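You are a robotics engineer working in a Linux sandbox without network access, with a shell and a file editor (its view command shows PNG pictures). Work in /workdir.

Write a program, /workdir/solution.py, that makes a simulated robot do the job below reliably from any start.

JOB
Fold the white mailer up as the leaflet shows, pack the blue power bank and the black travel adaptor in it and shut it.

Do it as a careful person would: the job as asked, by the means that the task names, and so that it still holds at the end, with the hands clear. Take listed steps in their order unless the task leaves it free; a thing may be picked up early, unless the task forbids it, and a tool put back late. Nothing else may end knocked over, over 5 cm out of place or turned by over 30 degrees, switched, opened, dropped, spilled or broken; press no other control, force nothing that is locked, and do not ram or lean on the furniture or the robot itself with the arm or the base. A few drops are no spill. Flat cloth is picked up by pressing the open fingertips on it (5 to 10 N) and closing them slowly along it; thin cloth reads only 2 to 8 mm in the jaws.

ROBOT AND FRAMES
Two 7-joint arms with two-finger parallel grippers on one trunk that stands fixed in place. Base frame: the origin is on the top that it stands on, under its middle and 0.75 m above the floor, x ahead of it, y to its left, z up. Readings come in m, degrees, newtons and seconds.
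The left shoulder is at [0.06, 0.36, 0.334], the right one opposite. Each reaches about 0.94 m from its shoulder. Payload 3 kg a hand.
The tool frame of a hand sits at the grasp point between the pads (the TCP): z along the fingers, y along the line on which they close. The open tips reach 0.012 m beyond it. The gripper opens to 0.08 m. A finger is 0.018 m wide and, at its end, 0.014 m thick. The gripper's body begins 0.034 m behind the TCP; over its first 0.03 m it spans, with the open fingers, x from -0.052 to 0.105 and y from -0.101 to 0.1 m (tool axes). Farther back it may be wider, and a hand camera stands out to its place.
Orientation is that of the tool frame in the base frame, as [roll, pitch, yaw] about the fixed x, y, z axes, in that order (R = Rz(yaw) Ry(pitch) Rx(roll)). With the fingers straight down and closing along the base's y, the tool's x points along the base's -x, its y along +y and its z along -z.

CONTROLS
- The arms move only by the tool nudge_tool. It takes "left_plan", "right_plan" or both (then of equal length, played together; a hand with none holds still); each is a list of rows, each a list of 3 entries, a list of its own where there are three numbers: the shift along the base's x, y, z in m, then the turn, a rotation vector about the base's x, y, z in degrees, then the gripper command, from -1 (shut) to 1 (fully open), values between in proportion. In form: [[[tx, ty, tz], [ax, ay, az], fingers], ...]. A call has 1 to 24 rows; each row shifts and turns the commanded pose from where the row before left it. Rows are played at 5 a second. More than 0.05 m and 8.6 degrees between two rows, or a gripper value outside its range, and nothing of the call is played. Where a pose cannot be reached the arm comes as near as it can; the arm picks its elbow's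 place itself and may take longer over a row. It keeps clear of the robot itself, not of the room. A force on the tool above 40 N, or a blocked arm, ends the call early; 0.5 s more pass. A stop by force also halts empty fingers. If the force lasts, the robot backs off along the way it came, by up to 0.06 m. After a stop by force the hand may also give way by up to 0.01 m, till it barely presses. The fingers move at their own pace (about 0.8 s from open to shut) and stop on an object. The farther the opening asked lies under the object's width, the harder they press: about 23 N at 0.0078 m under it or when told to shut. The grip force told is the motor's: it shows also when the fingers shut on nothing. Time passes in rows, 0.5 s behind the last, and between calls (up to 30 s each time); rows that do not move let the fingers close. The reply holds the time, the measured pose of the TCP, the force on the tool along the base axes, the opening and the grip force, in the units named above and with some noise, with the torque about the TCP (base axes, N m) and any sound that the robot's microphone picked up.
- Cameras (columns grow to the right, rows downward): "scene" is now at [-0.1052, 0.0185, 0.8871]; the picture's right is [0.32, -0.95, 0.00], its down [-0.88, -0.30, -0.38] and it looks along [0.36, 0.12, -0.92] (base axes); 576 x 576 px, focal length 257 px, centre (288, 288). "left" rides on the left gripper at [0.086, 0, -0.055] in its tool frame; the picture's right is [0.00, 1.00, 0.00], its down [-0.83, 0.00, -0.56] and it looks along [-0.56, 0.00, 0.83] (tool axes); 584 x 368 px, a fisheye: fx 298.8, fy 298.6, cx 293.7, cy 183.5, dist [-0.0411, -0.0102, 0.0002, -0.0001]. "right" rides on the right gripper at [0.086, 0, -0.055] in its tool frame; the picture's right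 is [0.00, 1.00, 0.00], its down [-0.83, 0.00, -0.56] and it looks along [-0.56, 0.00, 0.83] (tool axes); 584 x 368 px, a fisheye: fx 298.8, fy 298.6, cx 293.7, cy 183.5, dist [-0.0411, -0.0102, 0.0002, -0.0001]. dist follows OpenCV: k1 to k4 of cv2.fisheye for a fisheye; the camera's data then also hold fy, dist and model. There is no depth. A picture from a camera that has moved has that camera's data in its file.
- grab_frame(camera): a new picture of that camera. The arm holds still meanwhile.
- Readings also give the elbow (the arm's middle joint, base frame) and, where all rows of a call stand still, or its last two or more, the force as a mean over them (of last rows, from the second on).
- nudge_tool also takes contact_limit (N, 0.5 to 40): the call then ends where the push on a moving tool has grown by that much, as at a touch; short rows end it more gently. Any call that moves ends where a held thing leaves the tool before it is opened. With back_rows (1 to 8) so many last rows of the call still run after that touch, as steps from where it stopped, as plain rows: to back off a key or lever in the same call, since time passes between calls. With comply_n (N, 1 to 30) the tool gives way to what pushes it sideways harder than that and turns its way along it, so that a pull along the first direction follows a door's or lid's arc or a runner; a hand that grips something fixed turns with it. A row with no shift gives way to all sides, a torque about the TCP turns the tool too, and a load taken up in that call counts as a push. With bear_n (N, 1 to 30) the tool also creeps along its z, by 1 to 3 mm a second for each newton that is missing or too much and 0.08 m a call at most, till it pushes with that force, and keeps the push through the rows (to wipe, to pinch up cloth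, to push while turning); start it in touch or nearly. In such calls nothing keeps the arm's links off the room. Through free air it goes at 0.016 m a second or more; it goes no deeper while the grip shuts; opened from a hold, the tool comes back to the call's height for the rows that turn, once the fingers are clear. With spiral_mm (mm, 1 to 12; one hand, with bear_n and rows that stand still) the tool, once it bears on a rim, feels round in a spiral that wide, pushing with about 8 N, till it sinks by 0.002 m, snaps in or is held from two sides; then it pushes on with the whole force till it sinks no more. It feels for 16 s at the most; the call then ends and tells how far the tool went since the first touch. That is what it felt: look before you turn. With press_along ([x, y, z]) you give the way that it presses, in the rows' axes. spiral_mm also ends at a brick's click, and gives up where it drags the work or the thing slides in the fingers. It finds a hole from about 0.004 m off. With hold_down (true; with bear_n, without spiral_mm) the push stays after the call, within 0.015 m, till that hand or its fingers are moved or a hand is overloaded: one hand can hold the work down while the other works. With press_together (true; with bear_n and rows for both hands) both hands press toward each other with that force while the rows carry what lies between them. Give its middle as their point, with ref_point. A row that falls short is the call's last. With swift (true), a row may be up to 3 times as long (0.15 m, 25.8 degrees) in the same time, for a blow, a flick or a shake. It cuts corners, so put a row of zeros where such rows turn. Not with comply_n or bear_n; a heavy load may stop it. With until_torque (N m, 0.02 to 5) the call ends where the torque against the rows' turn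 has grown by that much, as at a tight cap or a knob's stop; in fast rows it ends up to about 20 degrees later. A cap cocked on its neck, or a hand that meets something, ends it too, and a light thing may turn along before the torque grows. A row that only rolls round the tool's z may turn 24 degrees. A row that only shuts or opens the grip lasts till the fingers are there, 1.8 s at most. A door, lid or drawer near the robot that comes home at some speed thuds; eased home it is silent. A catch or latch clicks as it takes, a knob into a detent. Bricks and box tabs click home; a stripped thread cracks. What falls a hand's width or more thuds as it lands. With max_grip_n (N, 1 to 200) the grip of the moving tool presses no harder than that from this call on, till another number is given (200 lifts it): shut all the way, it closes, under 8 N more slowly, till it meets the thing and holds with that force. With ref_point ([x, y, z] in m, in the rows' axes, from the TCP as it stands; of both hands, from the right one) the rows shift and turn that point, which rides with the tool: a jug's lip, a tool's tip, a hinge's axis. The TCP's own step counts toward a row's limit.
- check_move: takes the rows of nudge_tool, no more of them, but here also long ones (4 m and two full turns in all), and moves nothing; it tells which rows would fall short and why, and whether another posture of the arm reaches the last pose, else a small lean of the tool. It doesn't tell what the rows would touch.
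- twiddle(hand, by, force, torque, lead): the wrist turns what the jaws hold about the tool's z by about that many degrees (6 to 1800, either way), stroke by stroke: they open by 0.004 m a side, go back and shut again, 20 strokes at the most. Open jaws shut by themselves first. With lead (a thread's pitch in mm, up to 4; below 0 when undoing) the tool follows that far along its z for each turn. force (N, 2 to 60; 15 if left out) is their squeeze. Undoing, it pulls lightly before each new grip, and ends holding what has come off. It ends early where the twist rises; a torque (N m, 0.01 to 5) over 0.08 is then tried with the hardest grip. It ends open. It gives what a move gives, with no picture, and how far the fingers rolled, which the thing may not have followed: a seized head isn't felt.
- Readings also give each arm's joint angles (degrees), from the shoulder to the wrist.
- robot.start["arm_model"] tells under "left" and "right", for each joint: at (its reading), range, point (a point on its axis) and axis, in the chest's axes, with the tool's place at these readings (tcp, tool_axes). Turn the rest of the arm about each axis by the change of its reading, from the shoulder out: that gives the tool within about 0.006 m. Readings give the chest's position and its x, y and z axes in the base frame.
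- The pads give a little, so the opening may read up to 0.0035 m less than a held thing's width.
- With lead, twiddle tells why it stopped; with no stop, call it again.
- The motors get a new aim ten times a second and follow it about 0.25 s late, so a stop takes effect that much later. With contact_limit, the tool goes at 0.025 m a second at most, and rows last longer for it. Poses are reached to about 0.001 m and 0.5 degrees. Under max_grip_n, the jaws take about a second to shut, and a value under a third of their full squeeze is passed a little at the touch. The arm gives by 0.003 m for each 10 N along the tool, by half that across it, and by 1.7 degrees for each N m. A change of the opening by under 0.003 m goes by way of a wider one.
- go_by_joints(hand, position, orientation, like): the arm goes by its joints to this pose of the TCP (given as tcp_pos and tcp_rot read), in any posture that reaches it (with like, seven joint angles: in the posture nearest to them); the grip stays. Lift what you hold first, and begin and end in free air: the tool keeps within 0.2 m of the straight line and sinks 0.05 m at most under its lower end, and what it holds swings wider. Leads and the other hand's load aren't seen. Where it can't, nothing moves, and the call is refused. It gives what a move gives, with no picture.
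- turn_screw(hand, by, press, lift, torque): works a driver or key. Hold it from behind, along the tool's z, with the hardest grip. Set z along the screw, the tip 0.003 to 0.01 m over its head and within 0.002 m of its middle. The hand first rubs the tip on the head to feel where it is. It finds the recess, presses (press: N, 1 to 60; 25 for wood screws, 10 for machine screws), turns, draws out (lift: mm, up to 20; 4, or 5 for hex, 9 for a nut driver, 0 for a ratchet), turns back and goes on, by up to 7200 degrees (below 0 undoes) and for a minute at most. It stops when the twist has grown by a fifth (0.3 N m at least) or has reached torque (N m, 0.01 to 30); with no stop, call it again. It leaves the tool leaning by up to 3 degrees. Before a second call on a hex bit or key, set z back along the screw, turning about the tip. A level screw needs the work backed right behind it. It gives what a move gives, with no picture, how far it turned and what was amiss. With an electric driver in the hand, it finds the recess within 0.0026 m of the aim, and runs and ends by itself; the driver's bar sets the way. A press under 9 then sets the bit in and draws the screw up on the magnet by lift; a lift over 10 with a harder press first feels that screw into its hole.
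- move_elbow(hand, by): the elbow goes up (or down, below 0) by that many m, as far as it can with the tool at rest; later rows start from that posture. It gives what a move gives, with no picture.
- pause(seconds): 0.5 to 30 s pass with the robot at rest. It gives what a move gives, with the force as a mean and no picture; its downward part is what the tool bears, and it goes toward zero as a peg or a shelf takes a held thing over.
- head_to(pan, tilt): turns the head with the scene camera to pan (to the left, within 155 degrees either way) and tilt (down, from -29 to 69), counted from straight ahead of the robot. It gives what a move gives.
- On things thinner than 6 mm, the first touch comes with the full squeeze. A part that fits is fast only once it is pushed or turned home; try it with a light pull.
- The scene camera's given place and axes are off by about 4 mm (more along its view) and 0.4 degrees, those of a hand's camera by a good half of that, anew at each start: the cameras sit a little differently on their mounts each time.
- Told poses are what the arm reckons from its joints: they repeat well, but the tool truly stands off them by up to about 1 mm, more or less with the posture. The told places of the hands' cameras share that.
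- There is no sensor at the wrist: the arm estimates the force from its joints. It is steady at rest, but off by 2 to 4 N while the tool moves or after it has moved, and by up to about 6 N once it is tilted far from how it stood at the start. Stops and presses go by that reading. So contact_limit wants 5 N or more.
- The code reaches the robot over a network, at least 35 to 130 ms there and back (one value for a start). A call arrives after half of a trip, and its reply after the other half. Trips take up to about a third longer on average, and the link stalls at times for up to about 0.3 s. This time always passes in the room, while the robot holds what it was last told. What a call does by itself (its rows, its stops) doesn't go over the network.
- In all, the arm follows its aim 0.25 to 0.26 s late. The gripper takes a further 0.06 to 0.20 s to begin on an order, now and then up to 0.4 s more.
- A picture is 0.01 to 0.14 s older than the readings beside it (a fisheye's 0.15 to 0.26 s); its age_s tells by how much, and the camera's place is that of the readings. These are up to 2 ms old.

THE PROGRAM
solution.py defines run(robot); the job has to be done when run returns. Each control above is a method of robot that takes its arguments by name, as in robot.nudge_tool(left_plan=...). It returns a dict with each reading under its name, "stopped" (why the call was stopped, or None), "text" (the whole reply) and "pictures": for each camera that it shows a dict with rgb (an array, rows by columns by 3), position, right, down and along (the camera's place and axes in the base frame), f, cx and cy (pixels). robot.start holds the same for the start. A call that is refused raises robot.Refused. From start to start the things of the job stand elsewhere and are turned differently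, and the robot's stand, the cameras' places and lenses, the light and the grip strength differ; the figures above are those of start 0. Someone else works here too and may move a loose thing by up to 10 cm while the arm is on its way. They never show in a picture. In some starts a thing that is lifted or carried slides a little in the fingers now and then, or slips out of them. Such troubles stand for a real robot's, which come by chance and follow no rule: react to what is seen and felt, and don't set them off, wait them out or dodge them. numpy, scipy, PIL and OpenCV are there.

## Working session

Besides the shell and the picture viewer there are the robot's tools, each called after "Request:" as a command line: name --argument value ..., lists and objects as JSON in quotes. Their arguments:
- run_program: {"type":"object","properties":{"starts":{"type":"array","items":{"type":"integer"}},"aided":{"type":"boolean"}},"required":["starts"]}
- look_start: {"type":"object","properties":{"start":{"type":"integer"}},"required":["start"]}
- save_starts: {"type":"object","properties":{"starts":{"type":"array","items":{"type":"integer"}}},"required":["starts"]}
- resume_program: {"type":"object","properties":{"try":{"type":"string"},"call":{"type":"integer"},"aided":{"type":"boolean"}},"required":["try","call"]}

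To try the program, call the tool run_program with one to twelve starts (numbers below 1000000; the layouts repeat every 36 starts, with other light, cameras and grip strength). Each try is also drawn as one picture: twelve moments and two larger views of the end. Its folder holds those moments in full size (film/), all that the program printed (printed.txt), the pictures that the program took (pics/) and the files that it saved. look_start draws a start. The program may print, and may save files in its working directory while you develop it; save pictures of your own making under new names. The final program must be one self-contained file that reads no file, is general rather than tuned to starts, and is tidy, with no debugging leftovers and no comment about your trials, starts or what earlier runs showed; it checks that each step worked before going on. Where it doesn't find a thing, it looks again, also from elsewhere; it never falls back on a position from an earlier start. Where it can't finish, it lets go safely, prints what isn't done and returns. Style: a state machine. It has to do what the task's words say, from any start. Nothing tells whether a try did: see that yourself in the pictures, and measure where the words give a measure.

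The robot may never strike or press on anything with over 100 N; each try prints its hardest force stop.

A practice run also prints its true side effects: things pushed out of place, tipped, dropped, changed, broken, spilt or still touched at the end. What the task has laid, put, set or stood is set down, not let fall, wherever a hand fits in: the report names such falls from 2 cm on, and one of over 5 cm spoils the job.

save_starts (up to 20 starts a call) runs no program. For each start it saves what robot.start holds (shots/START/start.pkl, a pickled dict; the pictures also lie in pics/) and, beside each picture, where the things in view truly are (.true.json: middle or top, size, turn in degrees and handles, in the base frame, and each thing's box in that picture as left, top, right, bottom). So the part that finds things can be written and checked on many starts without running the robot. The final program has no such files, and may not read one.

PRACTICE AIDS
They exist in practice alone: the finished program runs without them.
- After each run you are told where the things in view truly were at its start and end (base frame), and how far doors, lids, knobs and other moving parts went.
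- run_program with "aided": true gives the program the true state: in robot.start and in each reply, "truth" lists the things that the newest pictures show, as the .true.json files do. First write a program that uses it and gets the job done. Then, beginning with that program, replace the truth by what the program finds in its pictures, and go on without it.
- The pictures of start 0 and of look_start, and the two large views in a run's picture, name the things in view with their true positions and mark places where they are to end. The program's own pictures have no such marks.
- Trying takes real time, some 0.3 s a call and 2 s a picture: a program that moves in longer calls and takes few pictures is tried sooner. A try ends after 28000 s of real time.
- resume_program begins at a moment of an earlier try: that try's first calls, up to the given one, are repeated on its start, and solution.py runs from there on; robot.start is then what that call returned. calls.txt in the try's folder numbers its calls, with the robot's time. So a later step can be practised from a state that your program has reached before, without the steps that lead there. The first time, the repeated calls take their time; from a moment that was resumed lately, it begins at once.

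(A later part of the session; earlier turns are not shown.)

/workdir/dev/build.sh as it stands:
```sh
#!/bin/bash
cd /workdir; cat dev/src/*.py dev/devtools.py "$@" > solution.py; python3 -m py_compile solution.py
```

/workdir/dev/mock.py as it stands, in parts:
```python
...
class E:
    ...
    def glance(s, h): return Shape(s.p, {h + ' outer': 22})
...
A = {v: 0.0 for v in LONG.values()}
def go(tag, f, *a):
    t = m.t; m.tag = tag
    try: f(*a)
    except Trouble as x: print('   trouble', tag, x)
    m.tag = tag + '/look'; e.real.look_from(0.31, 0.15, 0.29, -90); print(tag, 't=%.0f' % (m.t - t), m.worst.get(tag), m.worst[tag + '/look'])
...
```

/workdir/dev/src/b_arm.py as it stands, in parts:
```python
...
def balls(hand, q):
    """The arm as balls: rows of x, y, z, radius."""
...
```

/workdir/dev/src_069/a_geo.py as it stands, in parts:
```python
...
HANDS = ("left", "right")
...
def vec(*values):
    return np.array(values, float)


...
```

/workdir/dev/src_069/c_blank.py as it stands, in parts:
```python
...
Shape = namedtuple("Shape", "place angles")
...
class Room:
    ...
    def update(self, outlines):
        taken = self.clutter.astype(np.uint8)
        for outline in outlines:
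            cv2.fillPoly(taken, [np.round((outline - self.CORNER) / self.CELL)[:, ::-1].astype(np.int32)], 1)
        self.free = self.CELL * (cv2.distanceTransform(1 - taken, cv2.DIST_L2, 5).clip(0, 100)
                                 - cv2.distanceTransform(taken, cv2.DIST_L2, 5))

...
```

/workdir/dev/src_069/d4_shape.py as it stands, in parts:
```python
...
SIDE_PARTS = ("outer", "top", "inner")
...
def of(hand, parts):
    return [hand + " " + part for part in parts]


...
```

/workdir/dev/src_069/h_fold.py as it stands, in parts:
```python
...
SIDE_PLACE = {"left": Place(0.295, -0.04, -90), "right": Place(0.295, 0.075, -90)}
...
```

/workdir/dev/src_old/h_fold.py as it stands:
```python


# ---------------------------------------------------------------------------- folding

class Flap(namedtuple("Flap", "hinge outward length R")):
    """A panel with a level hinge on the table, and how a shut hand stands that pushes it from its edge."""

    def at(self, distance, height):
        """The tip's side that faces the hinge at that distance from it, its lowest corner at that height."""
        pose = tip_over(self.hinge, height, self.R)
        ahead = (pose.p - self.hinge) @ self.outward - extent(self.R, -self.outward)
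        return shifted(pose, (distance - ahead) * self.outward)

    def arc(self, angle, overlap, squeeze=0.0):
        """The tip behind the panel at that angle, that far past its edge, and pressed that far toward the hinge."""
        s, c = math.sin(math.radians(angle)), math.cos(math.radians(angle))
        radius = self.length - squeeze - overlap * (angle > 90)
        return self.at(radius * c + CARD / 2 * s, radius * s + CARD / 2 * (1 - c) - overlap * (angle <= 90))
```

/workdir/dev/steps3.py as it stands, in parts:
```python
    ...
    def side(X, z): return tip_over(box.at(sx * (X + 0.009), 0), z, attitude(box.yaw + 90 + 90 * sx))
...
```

```bash
cd /workdir; cat dev/src/f_items.py dev/src/g_slide.py; cat dev/devtools.py dev/full_truth.py dev/mock.py
```

```text
# ---------------------------------------------------------------------------- handling the two items

Grasp = namedtuple("Grasp", "hand R")
ASIDE = 0.42  # An item that far to the side is clear of the folding.


def in_the_way(item, place):
    return (footprint(item, place)[:, 1] * np.sign(place.y)).min() < (0.345 if place.y > 0 else 0.315)


class Handler:
    """Picks the items up and sets them down."""

    def __init__(self, rig, eyes):
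        self.rig, self.eyes = rig, eyes

    def grasps(self, item, place, leans=(0,), skews=(0,)):
        """The grasps on two flat sides that the arms reach with ease, the most upright first."""
        options = []
        for hand in HANDS:
            radius = np.linalg.norm(place.at() - FOOT[hand])
            for turn in range(90, 450, 360 // item.ways):
                for skew in skews:
                    for lean in leans:
                        yaw = place.yaw + turn + skew
                        if radius < 0.75:
                            options.append((lean + 1.5 * abs(skew) + 25 * (radius > 0.45) - turn % 180 / 90,
                                            Grasp(hand, attitude(yaw, lean, yaw))))
        for _, grasp in sorted(options, key=lambda option: option[0]):
            if self.rig.can_work(grasp.hand, tip_over(place.at(), 0.004, grasp.R)):
                yield grasp

    def parking(self, item, grasp):
        """The pose that sets an item down at the side of the table, where an upright hand gets it again; or None."""
        rig, room, hand = self.rig, self.eyes.room_for(item), grasp.hand
        start = polar(hand, tip_over(self.eyes.places[item].at(), 0.03, grasp.R))

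        def wrist_is_free(pose):
            wrist = balls(hand, posture(hand, pose))[WRIST_BALLS]
            return ((room.distance(wrist) > wrist[:, 3]) | (wrist[:, 2] - wrist[:, 3] > 0.28)).all()

        def way_is_free(pose):
            return all(rig.ease(hand, from_polar(hand, values)) > -0.3 for values in np.linspace(start, polar(hand, pose), 5)[1:-1])

        spots = Room.cells()[::2, ::2].reshape(-1, 2)
        radius = np.linalg.norm(spots - FOOT[hand][:2], axis=1)
        margin = np.minimum(room.distance(spots) - 0.02, room.inside(spots))
        cost = np.abs(radius - 0.38) + 4 * np.maximum(0.09 - margin, 0)
        usable = np.flatnonzero((margin > 0.06) & (radius > 0.345) & (radius < 0.6) & (spots[:, 0] > 0.1)
                                & (spots[:, 1] * SIDE[hand] > ASIDE))
        lean = math.degrees(math.acos(min(1, -grasp.R[2, 2])))
        cramped = None
        for spot in spots[usable[np.argsort(cost[usable])[:20]]]:
            for yaw in (bearing(spot - FOOT[hand][:2]), 90 * SIDE[hand], 0, -40 * SIDE[hand]):
                pose = tip_over(spot, 0.004, attitude(yaw, lean, yaw))
                if rig.ease(hand, pose) > 0.3 and rig.can_work(hand, tip_over(spot, 0.004, attitude(yaw))) and way_is_free(pose):
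                    if wrist_is_free(pose):
                        return pose
                    cramped = cramped or pose
        return cramped

    def draw_out(self, item, place):
        """Drags an item that no grasp reaches away from the nearer arm's foot, by a fingertip on its top."""
        rig = self.rig
        nearer = min(HANDS, key=lambda name: np.linalg.norm(place.at() - FOOT[name]))
        outward = bearing(place.at() - FOOT[nearer])
        way = 0.07 * heading(outward * 0.4)
        for hand, lean, share in itertools.product((nearer, OTHER[nearer]), (25, 35, 45, 58), (1, 0.7, 0.4, 0)):
            start = tip_over(place.at(), item.height, attitude(share * outward, lean, share * outward))
            if rig.can_work(hand, start, shifted(start, way)):
                rig.rest(OTHER[hand])
                rig.hover(hand, start, 0)
                rig.descend({hand: start}, 0.004)
                rig.by(hand, -0.0065 * UP, step=0.0015)
                rig.by(hand, way, step=0.005)
                rig.leave(hand)
                self.eyes.item_near(item, place.moved(way), hand)
                return
        raise Trouble("the %s is out of reach" % item.name)

    def holds(self, grasp):
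        return 0.043 < self.rig.gap(grasp.hand) < 0.067

    def check_grip(self, item, grasp):
        if not self.holds(grasp):
            self.eyes.forget(item)
            raise Trouble("the %s slipped out of the fingers" % item.name)

    def pick(self, item, place, grasp, height):
        """Grips an item with the fingertips at a height and lifts it a little; gives the pose of the grip."""
        rig, hand = self.rig, grasp.hand
        over = tip_over(place.at(), item.height + 0.06, grasp.R)
        rig.rest(OTHER[hand])
        rig.hover(hand, over, OPEN)
        rig.descend({hand: over}, 0)
        seen = self.eyes.item_near(item, place, hand)
        if np.linalg.norm(seen.at() - place.at()) > 0.02 or abs(seen.yaw - place.yaw) > 12:
            raise Trouble("the %s lies elsewhere now" % item.name)
        R = about(UP, seen.yaw - place.yaw) @ grasp.R
        rig.must({hand: tip_over(seen.at(), item.height + 0.01, R)}, step=0.025)
        if rig.feel(hand, tip_over(seen.at(), height, R), step=0.004, limit=8):
            raise Trouble("a finger came down on the %s" % item.name)
        rig.grip(hand, 0, max_grip_n=200)
        if not (self.holds(grasp) and rig.by(hand, 0.02 * UP, step=0.01) and self.holds(grasp)):
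            self.set_down(grasp, tip_over(seen.at(), height, R))
            raise Trouble("the fingers did not get the %s" % item.name)
        return tip_over(seen.at(), height, R)

    def carry(self, item, grasp, goal, low):
        """Takes an item round the arm's foot, low and over the table, so that a slip does no harm."""
        rig, room, hand = self.rig, self.eyes.room_for(item, only_tall=True), grasp.hand
        way = np.linspace(polar(hand, rig.aim[hand]), polar(hand, goal), 21)
        for values in way[1:-1]:
            while values[1] > 0.245 and room.inside(FOOT[hand] + values[1] * heading(values[0])) < 0.045:
                values[1] -= 0.005
            values[5] = max(values[5], 170 * (0.31 - values[1]))
        near_things = room.distance(np.array([from_polar(hand, values).p for values in way])) < 0.11
        way[:, 2] = low + TIP + np.where(np.convolve(near_things, np.ones(3), "same") > 0, 0.09, 0.02)
        rig.must({hand: [from_polar(hand, values) for values in way]}, step=0.025)
        self.check_grip(item, grasp)

    def set_down(self, grasp, pose):
        rig, hand = self.rig, grasp.hand
        rig.move({hand: shifted(pose, 0.015 * UP)}, step=0.015)
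        rig.feel(hand, shifted(pose, -0.002 * UP), step=0.003, limit=7)
        rig.grip(hand, OPEN)
        rig.leave(hand, over=0.04)

    def take(self, item, place, grasp, height, onward):
        """Picks an item up and goes on with it; if that fails, what the fingers still hold is put back."""
        origin = self.pick(item, place, grasp, height)
        try:
            onward()
        except Trouble:
            if self.holds(grasp):
                self.carry(item, grasp, origin, height)
                self.set_down(grasp, origin)
            raise

    def put_aside(self, item):
        place = self.eyes.item(item)
        for grasp in self.grasps(item, place, (0, 14, 28, 40), (0, -15, 15)):
            goal = self.parking(item, grasp)
            if goal:
                self.take(item, place, grasp, 0.004, lambda: self.carry(item, grasp, goal, 0.004))
                self.set_down(grasp, goal)
                self.eyes.item_near(item, Place(*goal.p[:2], bearing(goal.R[:, 1])), grasp.hand)
                return
        self.draw_out(item, place)

    def pack(self, item, box, X):
        """Lowers an item into the mailer till the hand's body meets the rim, a finger's width over the bottom."""
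        rig, place, height = self.rig, self.eyes.item(item), 0.012
        grasp = next(self.grasps(item, place), None)
        if grasp is None:
            self.put_aside(item)
            return
        hand, R = grasp.hand, attitude(box.yaw + 90)
        beside, over = (tip_over(point, 0.09 + height, R) for point in (box.at(-SIDE[hand] * 0.16, 0.01), box.at(X, 0.004)))

        def put_in():
            self.carry(item, grasp, beside, height)
            rig.must({hand: [beside, over]}, step=0.025)
            self.check_grip(item, grasp)
            if rig.feel(hand, tip_over(box.at(X, 0.004), 0.038, R), step=0.008, limit=8) and rig.pose(hand).p[2] > 0.075:
                rig.must({hand: [over, beside]}, step=0.02)
                raise Trouble("the %s met the rim" % item.name)

        self.take(item, place, grasp, height, put_in)
        rig.feel(hand, tip_over(box.at(X, 0.004), 0.028, R))
        rig.grip(hand, rig.gap(hand) + 0.008)
        rig.dwell(1)
        rig.leave(hand, over=0.06)
        self.eyes.forget(item)


# ---------------------------------------------------------------------------- sliding the flat blank

DRAG_SPOTS = np.array([(X, Y) for X in np.arange(-0.2, 0.21, 0.025) for Y in np.arange(-0.105, 0.29, 0.025)
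                       if cv2.pointPolygonTest(OUTLINE.astype(np.float32), (X, Y), True) > 0.02])


class Slider:
    """Shifts and turns the blank on the table with a shut hand."""

    def __init__(self, rig, eyes):
        self.rig, self.eyes = rig, eyes

    def come_down(self, hand, pose):
        rig = self.rig
        rig.rest(OTHER[hand])
        rig.hover(hand, pose, 0)
        rig.descend({hand: pose}, 0.004)

    def push(self, hand, path, way_in):
        rig = self.rig
        ends = (path[0], path[len(path) // 2], path[-1])
        turn = wrap(bearing(path[-1] - path[-2]) - bearing(path[2] - path[1])) if len(path) > 3 else 0

        def poses(yaw, points):
            return [tip_over(point, 0.0008, attitude(yaw + turn * share))
                    for point, share in zip(points, np.linspace(0, 1, len(points)))]

        def comfort(yaw):
            return min(rig.ease(hand, pose) for pose in poses(yaw, ends)) - abs(wrap(yaw)) / 1000

        way = poses(max((way_in + quarter for quarter in (0, 90, 180, 270)), key=comfort), path)
        self.come_down(hand, way[0])
        rig.move({hand: way[0]}, step=0.002)
        rig.move({hand: way}, step=0.009)
        away = path[-2] - path[-1]
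        rig.by(hand, np.r_[0.004 * away / np.linalg.norm(away), 0.003])
        rig.leave(hand)

    def drag_pose(self, spots, shift):
        """The first of the spots that a hand, on a corner of its fingertip, can take along the shift."""
        best = (-math.inf, None, None)
        for rank, spot in enumerate(spots):
            for hand in sorted(HANDS, key=lambda name: -(spot[1] + shift[1] / 2) * SIDE[name]):
                outward = bearing(spot + shift / 2 - FOOT[hand])
                for toward in (outward / 2, 0, outward):
                    pose = tip_over(spot, CARD, attitude(toward + 30 * SIDE[hand], 22, toward))
                    ease = min(self.rig.ease(hand, place) for place in (pose, shifted(pose, shift), above(hand, pose, HOVER)))
                    best = max(best, (min(ease, 0.5) - 0.01 * rank, hand, pose), key=lambda option: option[0])
                    if ease >= 0.5:
                        return hand, pose
        if best[0] < 0:
            raise Trouble("no hand reaches the mailer")
        return best[1:]

    def drag(self, place, shift):
        """Drags from a spot in line with the blank's middle, so that it turns little."""
        rig, room = self.rig, self.eyes.room
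        shift = vec(shift[0], shift[1], 0)
        shift *= min(1.03, 0.24 / np.linalg.norm(shift))
        spots = place.spread(DRAG_SPOTS)
        arm = spots - place.spread(MIDDLE)
        aside = np.abs(arm[:, 0] * shift[1] - arm[:, 1] * shift[0]) / np.linalg.norm(shift)
        usable = np.all([(room.inside(points) > 0.02) & (points[:, 0] > 0.125)
                         & (np.linalg.norm(points - FOOT[hand][:2], axis=1) > 0.24)
                         for points in (spots, spots + shift[:2]) for hand in HANDS], 0)
        order = np.argsort(3 * aside + np.linalg.norm(arm, axis=1) + 10 * ~usable)[:16]
        hand, pose = self.drag_pose([np.r_[spot, 0] for spot in spots[order]], shift)
        self.come_down(hand, pose)
        if rig.move({hand: shifted(pose, -0.003 * UP)}, step=0.0015):
            rig.by(hand, shift, step=0.006)
        rig.leave(hand)
        self.eyes.expect(place.moved(shift))

    def slide(self, place, goal):
        """One push or drag that takes the blank toward its goal."""
        hand, path, way_in = plan_slide(place, goal, self.eyes.room_for(None))
        if hand:
            self.push(hand, path, way_in)
        else:
            self.drag(place, path)


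# ============================================================ DEV ONLY
LOG = open('log.txt', 'w')
np.set_printoptions(precision=4, suppress=True, linewidth=200)
def log(*a):
    print(*a, file=LOG); LOG.flush()
SH={'front wall':'F','back wall':'B','lid':'L','tuck flap':'T','left front ear':'lfe','right front ear':'rfe','left back ear':'lbe','right back ear':'rbe','left outer wall':'lo','left wall top':'lt','left inner wall':'li','right outer wall':'ro','right wall top':'rt','right inner wall':'ri','left lid wing':'lw','right lid wing':'rw'}
class DevRig(Rig):
    def __init__(s, robot):
        s.pool = set(); s.n = 0; s.things = {}; s.ang = {}; s.seen = {}; s.verbose = False; s.box = None
        super().__init__(robot); s.take(robot.start)
        for h in HANDS:
            if robot.start[h + '_grip_force'] > 3: s.opening[h] = 0
    def take(s, r):
        tr = r.get('truth', [])
        if isinstance(tr, dict): tr = tr.get('things', [])
        s.seen = {}; s.fresh = set()
        for t in tr:
            n = t['name']; s.things[n] = t; s.fresh.add(n); s.pool.add(n)
            if n == 'white mailer': s.box = Place(t['centre'][0], t['centre'][1], t['yaw']); s.tilt = (t.get('tilt'), t['centre'][2])
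            elif n.startswith('white mailer ') and n[13:] in SH: s.ang[SH[n[13:]]] = s.seen[SH[n[13:]]] = t['now']
        Y = []
        for n, t in s.things.items():
            if n in s.fresh and n[13:] in ('front wall', 'back wall', 'left outer wall', 'right outer wall'):
                Y.append((n[13:], vec(*t['pivot'])))
        s.pivots = dict(Y)
    def call(s, name, **kw):
        try: r = super().call(name, **kw)
        except s.robot.Refused as e:
            log('   REFUSED', name, str(e)[:200]); raise
        s.n += 1; s.take(r)
        extra = ' '.join(l for l in r['text'].split('\n') if not l.startswith(('hardest press','left_','right_','time_s','chest','head pan','pictures','truth','left joints','right joints','stopped','stops so far')))
        if name != 'grab_frame' and (r.get('stopped') or extra.strip()): log(f'   [{s.n}] {name}', r.get('stopped') and str(r['stopped'])[:110] or '', extra[:220])
        return r
    def say(s, tag, hands='lr'):
        r = s.reading; o = f"[{s.n}] {tag} t={r['time_s']:.0f}"
        for h in HANDS:
            if h[0] in hands:
                o += f" | {h[0]} {np.round(s.pose(h).p*1000).astype(int).tolist()} F{np.round(s.force(h)).astype(int).tolist()} g{s.gap(h)*1000:.0f}".replace(', ', ',')
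                if 'q' in hands: o += ' q' + str(np.round(s.joints(h)).astype(int).tolist()).replace(' ', '')
        b = s.box
        log(o, f'| box {b.x*1000:.0f},{b.y*1000:.0f},{b.yaw:.0f}' + (f' tilt{s.tilt}' if s.tilt[0] else '') if b else '', ' '.join(f'{k}={v:.0f}' for k, v in sorted(s.seen.items()) if abs(v) > 1.5))
    def must(s, paths, **k):
        try: super().must(paths, **k)
        finally:
            if s.verbose: s.say('      .', ''.join(h[0] for h in HANDS if h in paths or s.aim[h].p[2] < 0.1))
    def look(s, c='scene'): return s.call('grab_frame', camera=c)
LONG={'F':'front','B':'back','L':'lid','T':'tuck','lfe':'left front ear','rfe':'right front ear','lbe':'left back ear','rbe':'right back ear','lo':'left outer','lt':'left top','li':'left inner','ro':'right outer','rt':'right top','ri':'right inner','lw':'left wing','rw':'right wing'}
import pickle
RECORDS=[]
def record(kind, rig, views, **more):
    RECORDS.append(dict(kind=kind, n=rig.n, t=rig.reading['time_s'], state=getattr(rig,'state',None), views=[v if isinstance(v, dict) else v.note for v in views], box=rig.box and tuple(fine_box(rig)), ang=dict(rig.ang), things={k:v for k,v in rig.things.items() if k in (BANK.name, ADAPTOR.name)}, fresh=set(rig.pool), **more))
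    pickle.dump(RECORDS, open('records.pkl','wb'))
def note(rig, camera, picture):
    return dict(camera=camera, sum=int(np.asarray(picture['rgb'], np.int64).sum()), joints={h: rig.joints(h).tolist() for h in HANDS}, poses={h: (rig.pose(h).p.tolist(), rig.pose(h).R.tolist()) for h in HANDS}, gaps={h: rig.gap(h) for h in HANDS})
def perr(p, x, y, yaw, ways=1): return '%.1f,%.1f,%.1f' % (1000 * (p.x - x), 1000 * (p.y - y), wrap(ways * (p.yaw - yaw)) / ways)
class LogEyes(Eyes):
    """real perception, recorded"""
    def view(s, camera, picture):
        v = super().view(camera, picture); v.note = note(s.rig, camera, picture); return v
    def shoot(s, *c):
        s.rig.pool = set(); return super().shoot(*c)
    def rec(s, kind, views, **more):
        record(kind, s.rig, views, mounts={**{c: m.copy() for c, m in s.mounts.items()}, **{'w' + c: m.copy() for c, m in s.woods.items()}}, before=s.shape and as_state(s.shape), table=s.room and s.room.table, **more)
    def read_room(s, views):
        s.rec('room', views); s.quiet = True; super().read_room(views); s.quiet = False; log('  table', np.round(s.room.table, 3)); pickle.dump(s.room.clutter, open('clutter.pkl', 'wb'))
        for it in ITEMS: s.tell(it)
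    quiet = False
    def tell(s, it):
        t = s.rig.things.get(it.name); p = s.places.get(it)
        log('  item', it.name[:5], p and '%.3f,%.3f,%.0f' % p, t and p and 'err ' + perr(p, *t['centre'][:2], t['yaw'], it.ways), t and (t['centre'][2] > 0.015 or t['centre'][2] < 0.01 or t['tilt']) and t or '')
    def read_item(s, it, views):
        super().read_item(it, views)
        if not s.quiet: s.rec('item', views, item=it.name); s.tell(it)
    def read_blank(s, views):
        s.rec('blank', views); ok = super().read_blank(views)
        log('[%d] blank t=%.0f' % (s.rig.n, s.rig.reading['time_s']), ok and '%.3f,%.3f,%.1f' % s.shape.place, ok and s.rig.box and 'err ' + perr(s.shape.place, *fine_box(s.rig))); return ok
    def read_mounts(s, views):
        if not s.quiet: s.rec('mounts', views)
        super().read_mounts(views)
    subst = True
    def truth_shape(s):
        rig = s.rig; return Shape(Place(*map(float, fine_box(rig))), {v: rig.ang.get(k, 0.0) for k, v in LONG.items()})
    def read_shape(s, views, sought):
        rig = s.rig; s.rec('shape', views, sought=list(sought), fast=list(s.fast)); ok = super().read_shape(views, sought)
        if not rig.box:
            log('[%d] SHAPE t=%.0f' % (rig.n, rig.reading['time_s']), ok, '%.3f,%.3f,%.1f' % s.shape.place, ' '.join('%s=%.0f' % (k, s.shape.angles[v]) for k, v in LONG.items() if abs(s.shape.angles[v]) > 3)); return ok
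        T = s.truth_shape(); d = as_state(s.shape) - as_state(T); d[2] = wrap(d[2]); rig.seen = dict(rig.ang)
        errs = ' '.join('%s%+.0f' % (k, d[ENTRY[v]]) for k, v in LONG.items() if abs(d[ENTRY[v]]) > 4.5 and k[1:] not in ('t', 'i'))
        bad = not ok or np.linalg.norm(d[:2]) > 0.006 or abs(d[2]) > 3 or any(abs(d[ENTRY[v]]) > 20 for k, v in LONG.items() if k[1:] not in ('t', 'i'))
        rig.say('SHAPE%d %.2f err %s %s%s' % (len(views), share_seen(views, as_state(s.shape)), perr(s.shape.place, *T.place), errs, ' PERR' * int(bad)), '')
        if bad and s.subst: s.shape = T; return True
        return ok
    def packed(s):
        out = super().packed(); true = {}
        for it in ITEMS:
            t = s.rig.things.get(it.name); b = s.shape.place
            if t:
                X, Y = turned(vec(*t['centre'][:2]) - (b.x, b.y), -b.yaw)
                if abs(X) < 0.08 and abs(Y) < 0.06: true[it] = X
        log('  packed', {k.name[:5]: round(v, 3) for k, v in out.items()}, 'true', {k.name[:5]: round(float(v), 3) for k, v in true.items()}, 'PERR' if s.rig.box and set(out) != set(true) else '')
        return true if s.rig.box and s.subst and set(out) != set(true) else out
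    def still_there(s, views):
        s.rec('confirm', views); ok = super().still_there(views); b = s.rig.box
        if b and ok != near(b, s.shape.place, 0.009, 4):
            s.rig.say('confirm %s PERR' % ok, '')
            if s.subst: return not ok
        return ok
class DevJob(Job):
    def __init__(s, rig, eyes):
        super().__init__(rig, eyes)
        for name in s.STATES: setattr(s, name, s.wrapped(name, getattr(s, name)))
        for obj, names in ((s.handler, 'draw_out pick carry set_down pack'), (s.slider, 'push drag'), (s.folder, 'prise bend take_wing drop_wing take_front drop_front turn_ear gather_ears lift_side roll_side catch_side squeeze_side crease_back squeeze_again raise_lid tuck_lid press_lid')):
            for name in names.split(): setattr(obj, name, s.traced(name, getattr(obj, name)))
    def wrapped(s, name, f):
        def g():
            e = s.eyes; SNAPS[s.rig.n] = dict(state=name, mounts={c: m.tolist() for c, m in e.mounts.items()}, woods={c: m.tolist() for c, m in e.woods.items()}, table=e.room and tuple(map(float, e.room.table)), clutter=e.room and np.packbits(e.room.clutter).tobytes(), places={i.name: tuple(map(float, p)) for i, p in e.places.items()}, shape=e.shape and as_state(e.shape).tolist(), things=dict(s.rig.things), ang=dict(s.rig.ang), box=s.rig.box and tuple(s.rig.box), fast=list(e.fast), clicks=s.rig.clicks); pickle.dump(SNAPS, open('snaps.pkl', 'wb'))
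            s.rig.state = name; log('== %s [%d] t=%.0f' % (name, s.rig.n, s.rig.reading['time_s']))
            try: return f()
            except Trouble as e:
                import traceback
                s.rig.say('TROUBLE %s @%s' % (e, '>'.join('%s:%d' % (x.name, x.lineno) for x in traceback.extract_tb(e.__traceback__)[1:] if x.name != 'g')), 'lrq'); raise
        return g
    def traced(s, name, f):
        def g(*a, **k):
            was = s.rig.verbose; s.rig.verbose = name in VERBOSE
            try: r = f(*a, **k)
            finally: s.rig.verbose = was
            s.rig.say('  ' + name, ''); return r
        return g
def run(robot):
    import traceback
    try: experiment(robot)
    except Exception: log(traceback.format_exc())
def fine_box(rig):
    """box place from the pivots of the parts"""
    P = {'front wall': (0, -0.0615), 'back wall': (0, 0.0615), 'left outer wall': (-0.093, 0), 'right outer wall': (0.093, 0)}
    flat = {'tuck flap': (0, 0.254), 'lid': (0, 0.134), 'left lid wing': (-0.082, 0.194), 'right lid wing': (0.082, 0.194)}
    b = rig.box; A = [(0, 0)]; W = [(b.x, b.y)]
    for n, t in rig.things.items():
        if n in rig.pool and 'pivot' in t and t['pivot'][2] < 0.0035:
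            loc = turned(vec(*t['pivot'][:2]) - (b.x, b.y), -b.yaw)
            if n[13:] in P or n[13:] in flat: A.append({**P, **flat}[n[13:]]); W.append(t['pivot'][:2])
    A, W = np.array(A, float), np.array(W, float); a, w = A - A.mean(0), W - W.mean(0)
    if len(A) < 3: return b
    yaw = math.degrees(math.atan2((a[:,0]*w[:,1]-a[:,1]*w[:,0]).sum(), (a*w).sum())); o = W.mean(0) - turned(A.mean(0), yaw)
    res = np.abs(turned(A, yaw) + o - W).max()
    if res > 0.002: log('   fine_box residual', res)
    return Place(o[0], o[1], yaw)

SNAPS = {}
VERBOSE = ('tuck_lid', 'raise_lid', 'lift_side', 'catch_side', 'squeeze_side', 'squeeze_again', 'gather_ears', 'prise', 'bend', 'crease_back')
def restore(rig, eyes, blob, n):
    import base64, zlib
    d = pickle.loads(zlib.decompress(base64.b64decode(blob))); rig.n = n
    for c in CAMERAS: eyes.mounts[c][:] = d['mounts'][c]; eyes.woods[c][:] = d['woods'][c]
    eyes.room = Room(d['table'], np.unpackbits(np.frombuffer(d['clutter'], np.uint8))[:Room.SHAPE[0] * Room.SHAPE[1]].reshape(Room.SHAPE) > 0)
    rig.walls = eyes.room.walls(); eyes.fast = d.get('fast', of('left', LOCKED) + of('right', LOCKED)); rig.clicks = d.get('clicks', 2)
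    eyes.places = {i: Place(*d['places'][i.name]) for i in ITEMS if i.name in d['places']}; eyes.shape = as_shape(np.array(d['shape']))
    rig.things = {**d['things'], **rig.things}; rig.ang = {**d['ang'], **rig.ang}; rig.box = rig.box or (d['box'] and Place(*d['box']))
    return d['state']
def experiment(robot):
    rig = DevRig(robot); DevJob(rig, LogEyes(rig)).run(); rig.look(); rig.say('end')
import os, pickle, sys
os.makedirs('/workdir/tmp/mock', exist_ok=True); os.chdir('/workdir/tmp/mock')
exec(open('/workdir/solution.py').read())
class Mock:
    class Refused(Exception): pass
    def __init__(s):
        s.P = {h: rest_pose(h) for h in HANDS}; s.g = {h: 0.08 for h in HANDS}; s.t = 0; s.hold = 0.003; s.worst = {}; s.start = s.reply(); s.start['pictures'] = {}; s.tag = ''
    def reply(s, stopped=None):
        r = dict(time_s=s.t, stopped=stopped, text='', pictures={})
        for h in HANDS:
            q = posture(h, s.P[h])
            if q is None: print('   UNREACHABLE', s.tag, h, s.P[h].p); q = REST_POSTURE[h]
            r[h + '_tcp_pos'] = s.P[h].p.tolist(); r[h + '_tcp_rot'] = Rotation.from_matrix(s.P[h].R).as_euler('xyz', degrees=True).tolist()
            r[h + '_joint angles'] = q.tolist(); r[h + '_contact_force'] = [0, 0, 0]; r[h + '_finger_gap'] = s.g[h]; r[h + '_grip_force'] = 0
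        if hasattr(s, 'tag'):
            for h in HANDS:
                c = clearance(h, vec(*r[h + '_joint angles']), vec(*r[OTHER[h] + '_joint angles'])); s.worst[s.tag] = min(s.worst.get(s.tag, 1), round(c, 3))
        return r
    def nudge_tool(s, left_plan=None, right_plan=None, **o):
        for h, plan in (('left', left_plan), ('right', right_plan)):
            for sh, tu, f in plan or []:
                assert np.linalg.norm(sh) <= 0.05 and np.linalg.norm(tu) <= 8.6 and len(plan) <= 24
                s.P[h] = Pose(s.P[h].p + sh, about(np.array(tu), 1) @ s.P[h].R); s.g[h] = max((f + 1) * 0.04, s.hold)
        s.t += 0.2 * len(left_plan or right_plan) + 0.6
        return s.reply('stopped in row 1' if o.get('contact_limit') == 5 else None)
    def go_by_joints(s, hand, position, orientation, like):
        s.P[hand] = Pose(vec(*position), Rotation.from_euler('xyz', orientation, degrees=True).as_matrix()); s.t += 2.3; return s.reply()
    def pause(s, seconds): s.t += seconds; return s.reply()
    def head_to(s, **k): return s.reply()
class E:
    def __init__(s, rig):
        s.rig = rig; s.real = Eyes(rig); s.real.shoot = lambda *a: []
        s.room = Room((-0.45, 0.37, -0.68, 0.88), np.zeros(Room.SHAPE, bool))
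    def confirm(s, h): pass
    def expect(s, p): s.p = p
    def glance(s, h): return Shape(s.p, {h + ' outer': 22})
    def room_for(s, *a, **k): return s.room
    def item(s, it): return s.at
    def item_near(s, it, p, h): return p
    def forget(s, it): pass
    @property
    def places(s): return {BANK: s.at}
m = Mock(); rig = Rig(m); e = E(rig); F = Folder(rig, e); H = Handler(rig, e); S = Slider(rig, e); rig.walls = e.room.walls()
A = {v: 0.0 for v in LONG.values()}
def go(tag, f, *a):
    t = m.t; m.tag = tag
    try: f(*a)
    except Trouble as x: print('   trouble', tag, x)
    m.tag = tag + '/look'; e.real.look_from(0.31, 0.15, 0.29, -90); print(tag, 't=%.0f' % (m.t - t), m.worst.get(tag), m.worst[tag + '/look'])
go('push', S.slide, Place(0.23, 0.23, 122), FLAT_PLACE); go('drag', S.drag, Place(0.1, 0.33, -90), vec(0, -0.2))
go('tuck', F.crease_tuck, Shape(FLAT_PLACE, A)); go('drag2', S.drag, FLAT_PLACE, WING_PLACE.at() - FLAT_PLACE.at())
go('wings', F.crease_wings, Shape(WING_PLACE, A), ['left', 'right'])
for h in HANDS: go('wing' + h, F.crease_wings, Shape(WING_PLACE, {**A, h + ' wing': 70}), [h])
go('back', F.crease_back, Shape(WING_PLACE, A)); A.update(back=68, lid=-75)
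go('carryw', F.carry, Shape(SIDE_PLACE['left'], A), SIDE_PLACE['left'])
go('front', F.crease_front, Shape(SIDE_PLACE['left'], A)); A.update(front=79)
for h in HANDS: go('ears' + h, F.turn_ears, Shape(SIDE_PLACE[h], A), h, ['front', 'back'])
go('carry', F.carry, Shape(SIDE_PLACE['left'], A), SIDE_PLACE['right'])
go('rside', F.fold_right_side, Shape(SIDE_PLACE['right'], A)); go('lside', F.fold_left_side, Shape(SIDE_PLACE['right'], A))
for a in (-79, -3, 75): go('lid%d' % a, F.work_lid, Shape(PACK_PLACE, {**A, 'back': 87, 'lid': a}))
m.hold = 0.053
for at in (Place(0.15, -0.18, -51), Place(0.18, 0.55, 74), Place(0.03, 0.7, 41), Place(0.28, -0.6, 10), Place(0.08, -0.15, -96)):
    e.at = at; go('aside%s' % (at,), H.put_aside, BANK); go('pack%s' % (at,), H.pack, BANK, PACK_PLACE, -0.026)
```

```bash
cd /workdir; python3 - <<'E'
s=open('dev/mock.py').read()
s=s.replace("    def glance(s, h): return Shape(s.p, {h + ' outer': 22})","    side = [(0,0,0),(22,10,0)]\n    def glance(s, h):\n        a = s.side[0]; s.side = s.side[1:] + s.side[:1]; return Shape(s.p, dict(zip(of(h, SIDE_PARTS), a)))")
s=s.replace("go('front', F.crease_front, Shape(SIDE_PLACE['left'], A)); A.update(front=79)","go('front', F.crease_front, Shape(SIDE_PLACE['left'], A)); A.update(front=35); go('front2', F.crease_front, Shape(SIDE_PLACE['left'], A)); A.update(front=79)")
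s=s.replace("for a in (-79, -3, 75)","e.side = [(51,50,65)]; go('rcatch', F.fold_right_side, Shape(SIDE_PLACE['right'], A)); go('lcatch', F.fold_left_side, Shape(SIDE_PLACE['right'], A))\ne.side = [(25,10,0)]; go('rroll', F.fold_right_side, Shape(SIDE_PLACE['right'], A)); go('lroll', F.fold_left_side, Shape(SIDE_PLACE['right'], A))\nfor a in (-79, 36, 75)")
open('dev/mock.py','w').write(s)
E
dev/build.sh dev/full_truth.py; time python3 dev/mock.py; cat dev/off.py
```

```text
push t=18 0.145 0.148
drag t=24 0.112 0.168
tuck t=43 0.003 0.038
drag2 t=19 0.04 0.168
wings t=37 0.006 0.133
wingleft t=30 0.034 0.077
wingright t=30 0.04 0.105
back t=56 0.004 0.043
carryw t=17 0.168 0.168
front t=48 -0.034 -0.034
front2 t=34 -0.005 0.0
   UNREACHABLE earsleft left [0.3297 0.0033 0.0619]
   UNREACHABLE earsleft left [0.3297 0.0033 0.0619]
earsleft t=56 0.073 0.109
   UNREACHABLE earsright right [0.3297 0.0317 0.0619]
   UNREACHABLE earsright right [0.3297 0.0317 0.0619]
earsright t=56 0.052 0.089
carry t=20 0.061 0.13
rside t=116 -0.004 0.001
lside t=121 -0.023 0.126
rcatch t=86 0.003 0.008
lcatch t=91 -0.015 0.126
rroll t=91 0.003 0.008
lroll t=96 -0.015 0.126
lid-79 t=30 0.136 0.136
lid36 t=46 -0.001 0.097
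lid75 t=19 0.073 0.138
asidePlace(x=0.15, y=-0.18, yaw=-51) t=34 0.021 0.168
packPlace(x=0.15, y=-0.18, yaw=-51) t=31 0.021 0.15
asidePlace(x=0.18, y=0.55, yaw=74) t=27 0.096 0.168
packPlace(x=0.18, y=0.55, yaw=74) t=27 0.096 0.168
asidePlace(x=0.03, y=0.7, yaw=41) t=26 0.137 0.168
packPlace(x=0.03, y=0.7, yaw=41) t=36 0.097 0.15
   trouble asidePlace(x=0.28, y=-0.6, yaw=10) the blue power bank is out of reach
asidePlace(x=0.28, y=-0.6, yaw=10) t=1 None 0.168
   trouble packPlace(x=0.28, y=-0.6, yaw=10) the blue power bank is out of reach
packPlace(x=0.28, y=-0.6, yaw=10) t=1 None 0.168
asidePlace(x=0.08, y=-0.15, yaw=-96) t=34 0.029 0.168
packPlace(x=0.08, y=-0.15, yaw=-96) t=34 0.029 0.168
import glob
src=''.join(open(f).read() for f in sorted(glob.glob('/workdir/dev/src/*.py')))
exec(src)
np.set_printoptions(precision=3, suppress=True, linewidth=200)
def rep(hand, pose, other=None):
    q=posture(hand,pose)
    if q is None: return 'none'
    oq=REST_POSTURE[OTHER[hand]] if other is None else posture(OTHER[hand],other)
    own=balls(hand,q)
    return 'q%s self%.0f post%.0f oth%.0f'%(str(np.round(q).astype(int).tolist()).replace(' ',''),1000*gap_between(own[WRIST_BALLS], own[:3*BALLS_EACH]),1000*gap_between(own,POST),1000*gap_between(own,balls(OTHER[hand],oq)) if oq is not None else -999)
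real	0m7.612s
user	0m7.547s
sys	0m0.054s
```

```bash
cd /workdir; python3 - <<'E'
s=open('dev/mock.py').read()
s=s.replace("s.worst[s.tag] = min(s.worst.get(s.tag, 1), round(c, 3))","s.worst[s.tag] = min(s.worst.get(s.tag, 1), round(c, 3))\n                if c < LIM and h == 'left': print('      ', s.tag, round(c, 3), [x.name + ':%d' % x.lineno for x in traceback.extract_stack() if x.name not in ('reply','nudge_tool','call','play','move','must','go','<module>','go_by_joints')], np.round(s.P['left'].p, 3), np.round(s.P['right'].p, 3), worst_pair(r))")
s=s.replace("class Mock:","import traceback\nLIM = float(sys.argv[1]) if len(sys.argv) > 1 else -1\ndef worst_pair(r):\n    a, b = (balls(h, vec(*r[h + '_joint angles'])) for h in HANDS); d = np.linalg.norm(a[:, None, :3] - b[None, :, :3], axis=2) - a[:, None, 3] - b[None, :, 3]; i, j = np.unravel_index(d.argmin(), d.shape); return i // 5, j // 5, round(d.min(), 3)\nclass Mock:")
open('dev/mock.py','w').write(s)
E
python3 dev/mock.py -0.008 | head -70; diff dev/src_069/h_fold.py dev/src/h_fold.py | head -150
```

```text
push t=18 0.145 0.148
drag t=24 0.112 0.168
tuck t=43 0.003 0.038
drag2 t=19 0.04 0.168
wings t=37 0.006 0.133
wingleft t=30 0.034 0.077
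wingright t=30 0.04 0.105
back t=56 0.004 0.043
carryw t=17 0.168 0.168
       front -0.01 ['crease_front:1735', 'fold_flap:1699', 'prise:1674', 'find_edge:294', 'feel:289'] [0.26  0.075 0.008] [ 0.152 -0.065  0.014] (np.int64(10), np.int64(10), np.float64(0.005))
       front -0.011 ['crease_front:1735', 'fold_flap:1699', 'prise:1676'] [0.26  0.075 0.008] [ 0.154 -0.065  0.014] (np.int64(10), np.int64(10), np.float64(0.004))
       front -0.009 ['crease_front:1735', 'fold_flap:1702', 'bend:1693'] [0.26  0.075 0.008] [ 0.158 -0.065  0.031] (np.int64(10), np.int64(10), np.float64(0.006))
       front -0.034 ['crease_front:1740', 'leave:363'] [0.255 0.075 0.2  ] [ 0.164 -0.047  0.2  ] (np.int64(10), np.int64(10), np.float64(-0.019))
       front/look -0.034 ['look_from:1161'] [0.255 0.075 0.2  ] [ 0.164 -0.047  0.2  ] (np.int64(10), np.int64(10), np.float64(-0.019))
front t=48 -0.034 -0.034
front2 t=34 -0.005 0.0
   UNREACHABLE earsleft left [0.3297 0.0033 0.0619]
   UNREACHABLE earsleft left [0.3297 0.0033 0.0619]
earsleft t=56 0.073 0.109
   UNREACHABLE earsright right [0.3297 0.0317 0.0619]
   UNREACHABLE earsright right [0.3297 0.0317 0.0619]
earsright t=56 0.052 0.089
carry t=20 0.061 0.13
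rside t=116 -0.004 0.001
       lside -0.015 ['fold_left_side:2008', 'fold_side:1993', 'roll_side:1921'] [ 0.329 -0.005  0.075] [ 0.281 -0.154  0.065] (np.int64(10), np.int64(10), np.float64(0.0))
       lside -0.019 ['fold_left_side:2008', 'fold_side:1993', 'roll_side:1923'] [ 0.33  -0.01   0.075] [ 0.281 -0.154  0.065] (np.int64(10), np.int64(10), np.float64(-0.004))
       lside -0.023 ['fold_left_side:2008', 'fold_side:1993', 'roll_side:1923'] [ 0.33  -0.013  0.075] [ 0.281 -0.154  0.065] (np.int64(10), np.int64(10), np.float64(-0.008))
       lside -0.02 ['fold_left_side:2008', 'fold_side:1994', 'squeeze_side:1948'] [ 0.33  -0.013  0.045] [ 0.281 -0.154  0.065] (np.int64(10), np.int64(10), np.float64(-0.005))
       lside -0.017 ['fold_left_side:2008', 'fold_side:1994', 'squeeze_side:1951'] [ 0.33  -0.01   0.045] [ 0.281 -0.154  0.065] (np.int64(10), np.int64(10), np.float64(-0.002))
       lside -0.013 ['fold_left_side:2008', 'fold_side:1994', 'squeeze_side:1951'] [ 0.329 -0.006  0.045] [ 0.281 -0.154  0.065] (np.int64(10), np.int64(10), np.float64(0.002))
       lside -0.009 ['fold_left_side:2008', 'fold_side:1994', 'squeeze_side:1951'] [ 0.329 -0.002  0.044] [ 0.281 -0.154  0.065] (np.int64(10), np.int64(10), np.float64(0.006))
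lside t=121 -0.023 0.126
rcatch t=86 0.003 0.008
       lcatch -0.015 ['fold_left_side:2008', 'fold_side:1991', 'catch_side:1943'] [ 0.329 -0.006  0.075] [ 0.281 -0.154  0.065] (np.int64(10), np.int64(10), np.float64(-0.0))
       lcatch -0.013 ['fold_left_side:2008', 'fold_side:1994', 'squeeze_side:1948'] [ 0.329 -0.006  0.045] [ 0.281 -0.154  0.065] (np.int64(10), np.int64(10), np.float64(0.002))
       lcatch -0.009 ['fold_left_side:2008', 'fold_side:1994', 'squeeze_side:1951'] [ 0.329 -0.002  0.045] [ 0.281 -0.154  0.065] (np.int64(10), np.int64(10), np.float64(0.006))
lcatch t=91 -0.015 0.126
rroll t=91 0.003 0.008
       lroll -0.011 ['fold_left_side:2008', 'fold_side:1993', 'roll_side:1923'] [ 0.329 -0.002  0.075] [ 0.281 -0.154  0.065] (np.int64(10), np.int64(10), np.float64(0.004))
       lroll -0.015 ['fold_left_side:2008', 'fold_side:1993', 'roll_side:1923'] [ 0.329 -0.006  0.075] [ 0.281 -0.154  0.065] (np.int64(10), np.int64(10), np.float64(-0.0))
       lroll -0.013 ['fold_left_side:2008', 'fold_side:1994', 'squeeze_side:1948'] [ 0.329 -0.006  0.045] [ 0.281 -0.154  0.065] (np.int64(10), np.int64(10), np.float64(0.002))
       lroll -0.009 ['fold_left_side:2008', 'fold_side:1994', 'squeeze_side:1951'] [ 0.329 -0.002  0.045] [ 0.281 -0.154  0.065] (np.int64(10), np.int64(10), np.float64(0.006))
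lroll t=96 -0.015 0.126
lid-79 t=30 0.136 0.136
lid36 t=46 -0.001 0.097
lid75 t=19 0.073 0.138
asidePlace(x=0.15, y=-0.18, yaw=-51) t=34 0.021 0.168
packPlace(x=0.15, y=-0.18, yaw=-51) t=31 0.021 0.15
asidePlace(x=0.18, y=0.55, yaw=74) t=27 0.096 0.168
packPlace(x=0.18, y=0.55, yaw=74) t=27 0.096 0.168
asidePlace(x=0.03, y=0.7, yaw=41) t=26 0.137 0.168
packPlace(x=0.03, y=0.7, yaw=41) t=36 0.097 0.15
   trouble asidePlace(x=0.28, y=-0.6, yaw=10) the blue power bank is out of reach
asidePlace(x=0.28, y=-0.6, yaw=10) t=1 None 0.168
   trouble packPlace(x=0.28, y=-0.6, yaw=10) the blue power bank is out of reach
packPlace(x=0.28, y=-0.6, yaw=10) t=1 None 0.168
asidePlace(x=0.08, y=-0.15, yaw=-96) t=34 0.029 0.168
packPlace(x=0.08, y=-0.15, yaw=-96) t=34 0.029 0.168
8,10c8,10
< BACK_PLACE = Place(0.146, 0, -90)
< SIDE_PLACE = {"left": Place(0.295, -0.04, -90), "right": Place(0.295, 0.075, -90)}
< LAST_WALL_PLACE = Place(0.322, -0.056, -90)
---
> BACK_PLACE = Place(0.16, 0, -90)
> SIDE_PLACE = {"left": Place(0.292, -0.04, -90), "right": Place(0.292, 0.075, -90)}
> LAST_WALL_PLACE = Place(0.334, -0.077, -83)
22,24c22,24
< LID_SHUT = ((100, 0.11, 0.044), (110, 0.103, 0.044), (120, 0.095, 0.048), (128, 0.085, 0.052), (134, 0.077, 0.052),
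<             (139, 0.07, 0.052), (143, 0.066, 0.052), (148, 0.065, 0.052), (154, 0.065, 0.052), (157, 0.065, 0.058),
<             (159, 0.065, 0.066), (161, 0.065, 0.073), (164, 0.066, 0.08), (172, 0.066, 0.08), (178, 0.066, 0.08),
---
> LID_SHUT = ((133, 0.11, 0.044), (133, 0.103, 0.044), (133, 0.095, 0.048), (133, 0.085, 0.052), (134, 0.077, 0.052),
>             (139, 0.07, 0.052), (143, 0.066, 0.052), (148, 0.065, 0.052), (154, 0.065, 0.052), (157, 0.065, 0.058))
> LID_HOME = ((159, 0.065, 0.066), (161, 0.065, 0.073), (164, 0.066, 0.08), (172, 0.066, 0.08), (178, 0.066, 0.08),
38a39,44
> def rise(shape, hand):
>     """How high the free edge of a side stands."""
>     outer, top, inner = (shape.angles[name] for name in of(hand, SIDE_PARTS))
>     return side_edge(outer, top + inner)[1]
> 
> 
73c79
<     def hold_down(self, hand, pose, opening):
---
>     def hold_down(self, hand, pose, opening, depth=0.005):
76c82
<         self.rig.press(hand, pose)
---
>         self.rig.press(hand, pose, depth)
89c95,98
<         """Lifts flat panels by pushing on their cut edges, so that they stay far enough up for a finger."""
---
>         """Lifts flat panels by pushing on their cut edges, so that they stay far enough up for a finger.
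> 
>         Gives the flaps as they were felt.
>         """
100a110
>         return flaps
108c118
<         up = np.r_[np.linspace(start, 90, math.ceil((90 - start) / 7) + 1), np.arange(top, 95, -6.0)[::-1]]
---
>         up = np.r_[np.linspace(start, min(top, 90), math.ceil((90 - start) / 7) + 1), np.arange(top, 95, -6.0)[::-1]]
117,118c127,128
<         if angle < 9:
<             self.prise({hand: flap})
---
>         if angle < 13:
>             flap = self.prise({hand: flap})[hand]
122d131
<         self.rig.leave(*HANDS, over=0.05)
129a139
>         self.rig.leave(*HANDS, over=0.05)
142,147c152,157
<             rig.leave(*HANDS, over=0.05)
<             return
<         hand, other = hands[0], OTHER[hands[0]]
<         self.hold_down(other, tip_over(box.at(-SIDE[other] * 0.075, 0.09), CARD,
<                                        attitude(box.yaw + 90 - 70 * SIDE[other])), 0)
<         self.fold_flap(hand, narrow[hand], shape.angles[hand + " wing"], 154, 0.024)
---
>         else:
>             hand, other = hands[0], OTHER[hands[0]]
>             self.hold_down(other, tip_over(box.at(-SIDE[other] * 0.075, 0.09), CARD,
>                                            attitude(box.yaw + 90 - 70 * SIDE[other])), 0)
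>             self.fold_flap(hand, narrow[hand], shape.angles[hand + " wing"], 154, 0.024)
>         rig.leave(*HANDS, over=0.05)
150,153c160,169
<         box = shape.place
<         self.hold_down("left", tip_over(box.at(-0.115, 0.042), CARD, attitude(box.yaw - 90, 4, box.yaw - 90)), 0.07)
<         flap = Flap(box.at(0.025, -0.0615), heading(box.yaw - 90), 0.0725, attitude(box.yaw + 180))
<         self.fold_flap("right", flap, shape.angles["front"], 140)
---
>         """The wall is lifted with the left hand close to its hinge, and bent over with that hand out of its way."""
>         rig, box, front = self.rig, shape.place, shape.angles["front"]
>         Y, lean, top = (-0.032, 0, 76) if front < 22 else (0.042, 4, 143)
>         self.hold_down("left", tip_over(box.at(-0.115, Y), CARD, attitude(box.yaw - 90, lean, box.yaw - 90)), 0.07, 0.007)
>         self.fold_flap("right", Flap(box.at(0.025, -0.0615), heading(box.yaw - 90), 0.0725, attitude(box.yaw + 180)), front, top)
>         rig.leave("right", over=0.05)
>         # The push may have crept the mailer toward the table's edge.
>         rig.by("left", 0.003 * UP, step=0.002)
>         rig.by("left", vec(np.clip(SIDE_PLACE["left"].x - 0.005 - box.x, -0.015, 0), 0, 0), step=0.003)
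>         rig.leave("left", over=0.05)
160c176
<         Y, z = vec(0.0615, CARD / 2) + (0.0725 - short) * slope(back) + (0.062, 0.03)
---
>         Y, z = vec(0.0615, CARD / 2) + (0.0725 - short) * slope(back) + (0.037, 0.03)
178c194
<         """The wing cranks the back wall over and then takes the mailer forward."""
---
>         """The wing cranks the back wall over, the left hand making way for it, and then takes the mailer forward."""
180c196,201
<         hold = tip_over(box.at(-0.058, -0.034), CARD, attitude(box.yaw + 90))
---
>         close, aside = (tip_over(box.at(-0.058, Y), CARD, attitude(box.yaw + 90)) for Y in (0.016, -0.034))
> 
>         def crank(start, end):
>             angles = np.linspace(start, end, math.ceil(abs(end - start) / 6.5) + 1)[1:]
>             rig.must({"right": [self.on_wing(box, angle, 0.001) for angle in angles]})
> 
182c203
<         rig.hover("left", hold, 0.04)
---
>         rig.hover("left", aside, 0.04)
186,188c207,215
<         rig.press("left", shifted(hold, -0.001 * UP))
<         for start in (back, 80):
<             rig.must({"right": [self.on_wing(box, angle, 0.0005) for angle in np.arange(137, start, -6.5)[::-1]]})
---
>         if back < 30:
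>             rig.press("left", close, 0.006)
>             crank(back, 88)
>             back = 36
>             crank(88, back)
>             rig.by("left", 0.012 * UP, step=0.006)
>         rig.press("left", aside, 0.0055)
>         for start, end in ((back, 90), (90, 76)):
>             crank(start, 138)
190c217
<             rig.must({"right": [self.on_wing(box, angle, 0.0005) for angle in np.linspace(130, 80, 7)]})
---
>             crank(138, end)
192c219
<         self.drop_wing(SIDE_PLACE["left"], 73)
---
>         self.drop_wing(SIDE_PLACE["left"], 72)
262,263c289,290
<             (0.044, 0.004, 0.07, 6), (0.036, 0.003, 0.068, 9), (0.028, 0.002, 0.066, 12), (0.02, 0.001, 0.063, 15),
<             (0.012, 0, 0.06, 18), (0.006, 0, 0.057, 18))]
---
>             (0.044, 0.004, 0.07, 6), (0.036, 0.003, 0.068, 9), (0.028, 0.002, 0.066, 12), (0.02, 0.002, 0.063, 15),
>             (0.012, 0.002, 0.06, 18), (0.006, 0.002, 0.057, 18), (0, 0.002, 0.056, 18))]
275,277d301
<         rig.hover(hand, tip_over(box.at(sx * 0.26), 0, attitude(box.yaw + 90 + 90 * sx)), 0)
<         self.eyes.expect(box)
<         box = self.eyes.glance(hand).place
306,308c330,332
<     def roll_side(self, box, hand):
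<         """One finger rolls the inner wall over the ears, and both squeeze the side till its tabs click home."""
<         rig, sx, R = self.rig, -SIDE[hand], attitude(box.yaw + 90)
---
>     @staticmethod
>     def astride_side(box, hand, X, z):
>         return tip_over(box.at(-SIDE[hand] * X, 0.004), z, attitude(box.yaw + 90))
310,311c334,336
<         def astride(X, z):
<             return tip_over(box.at(sx * X, 0.004), z, R)
---
>     def roll_side(self, box, hand):
```

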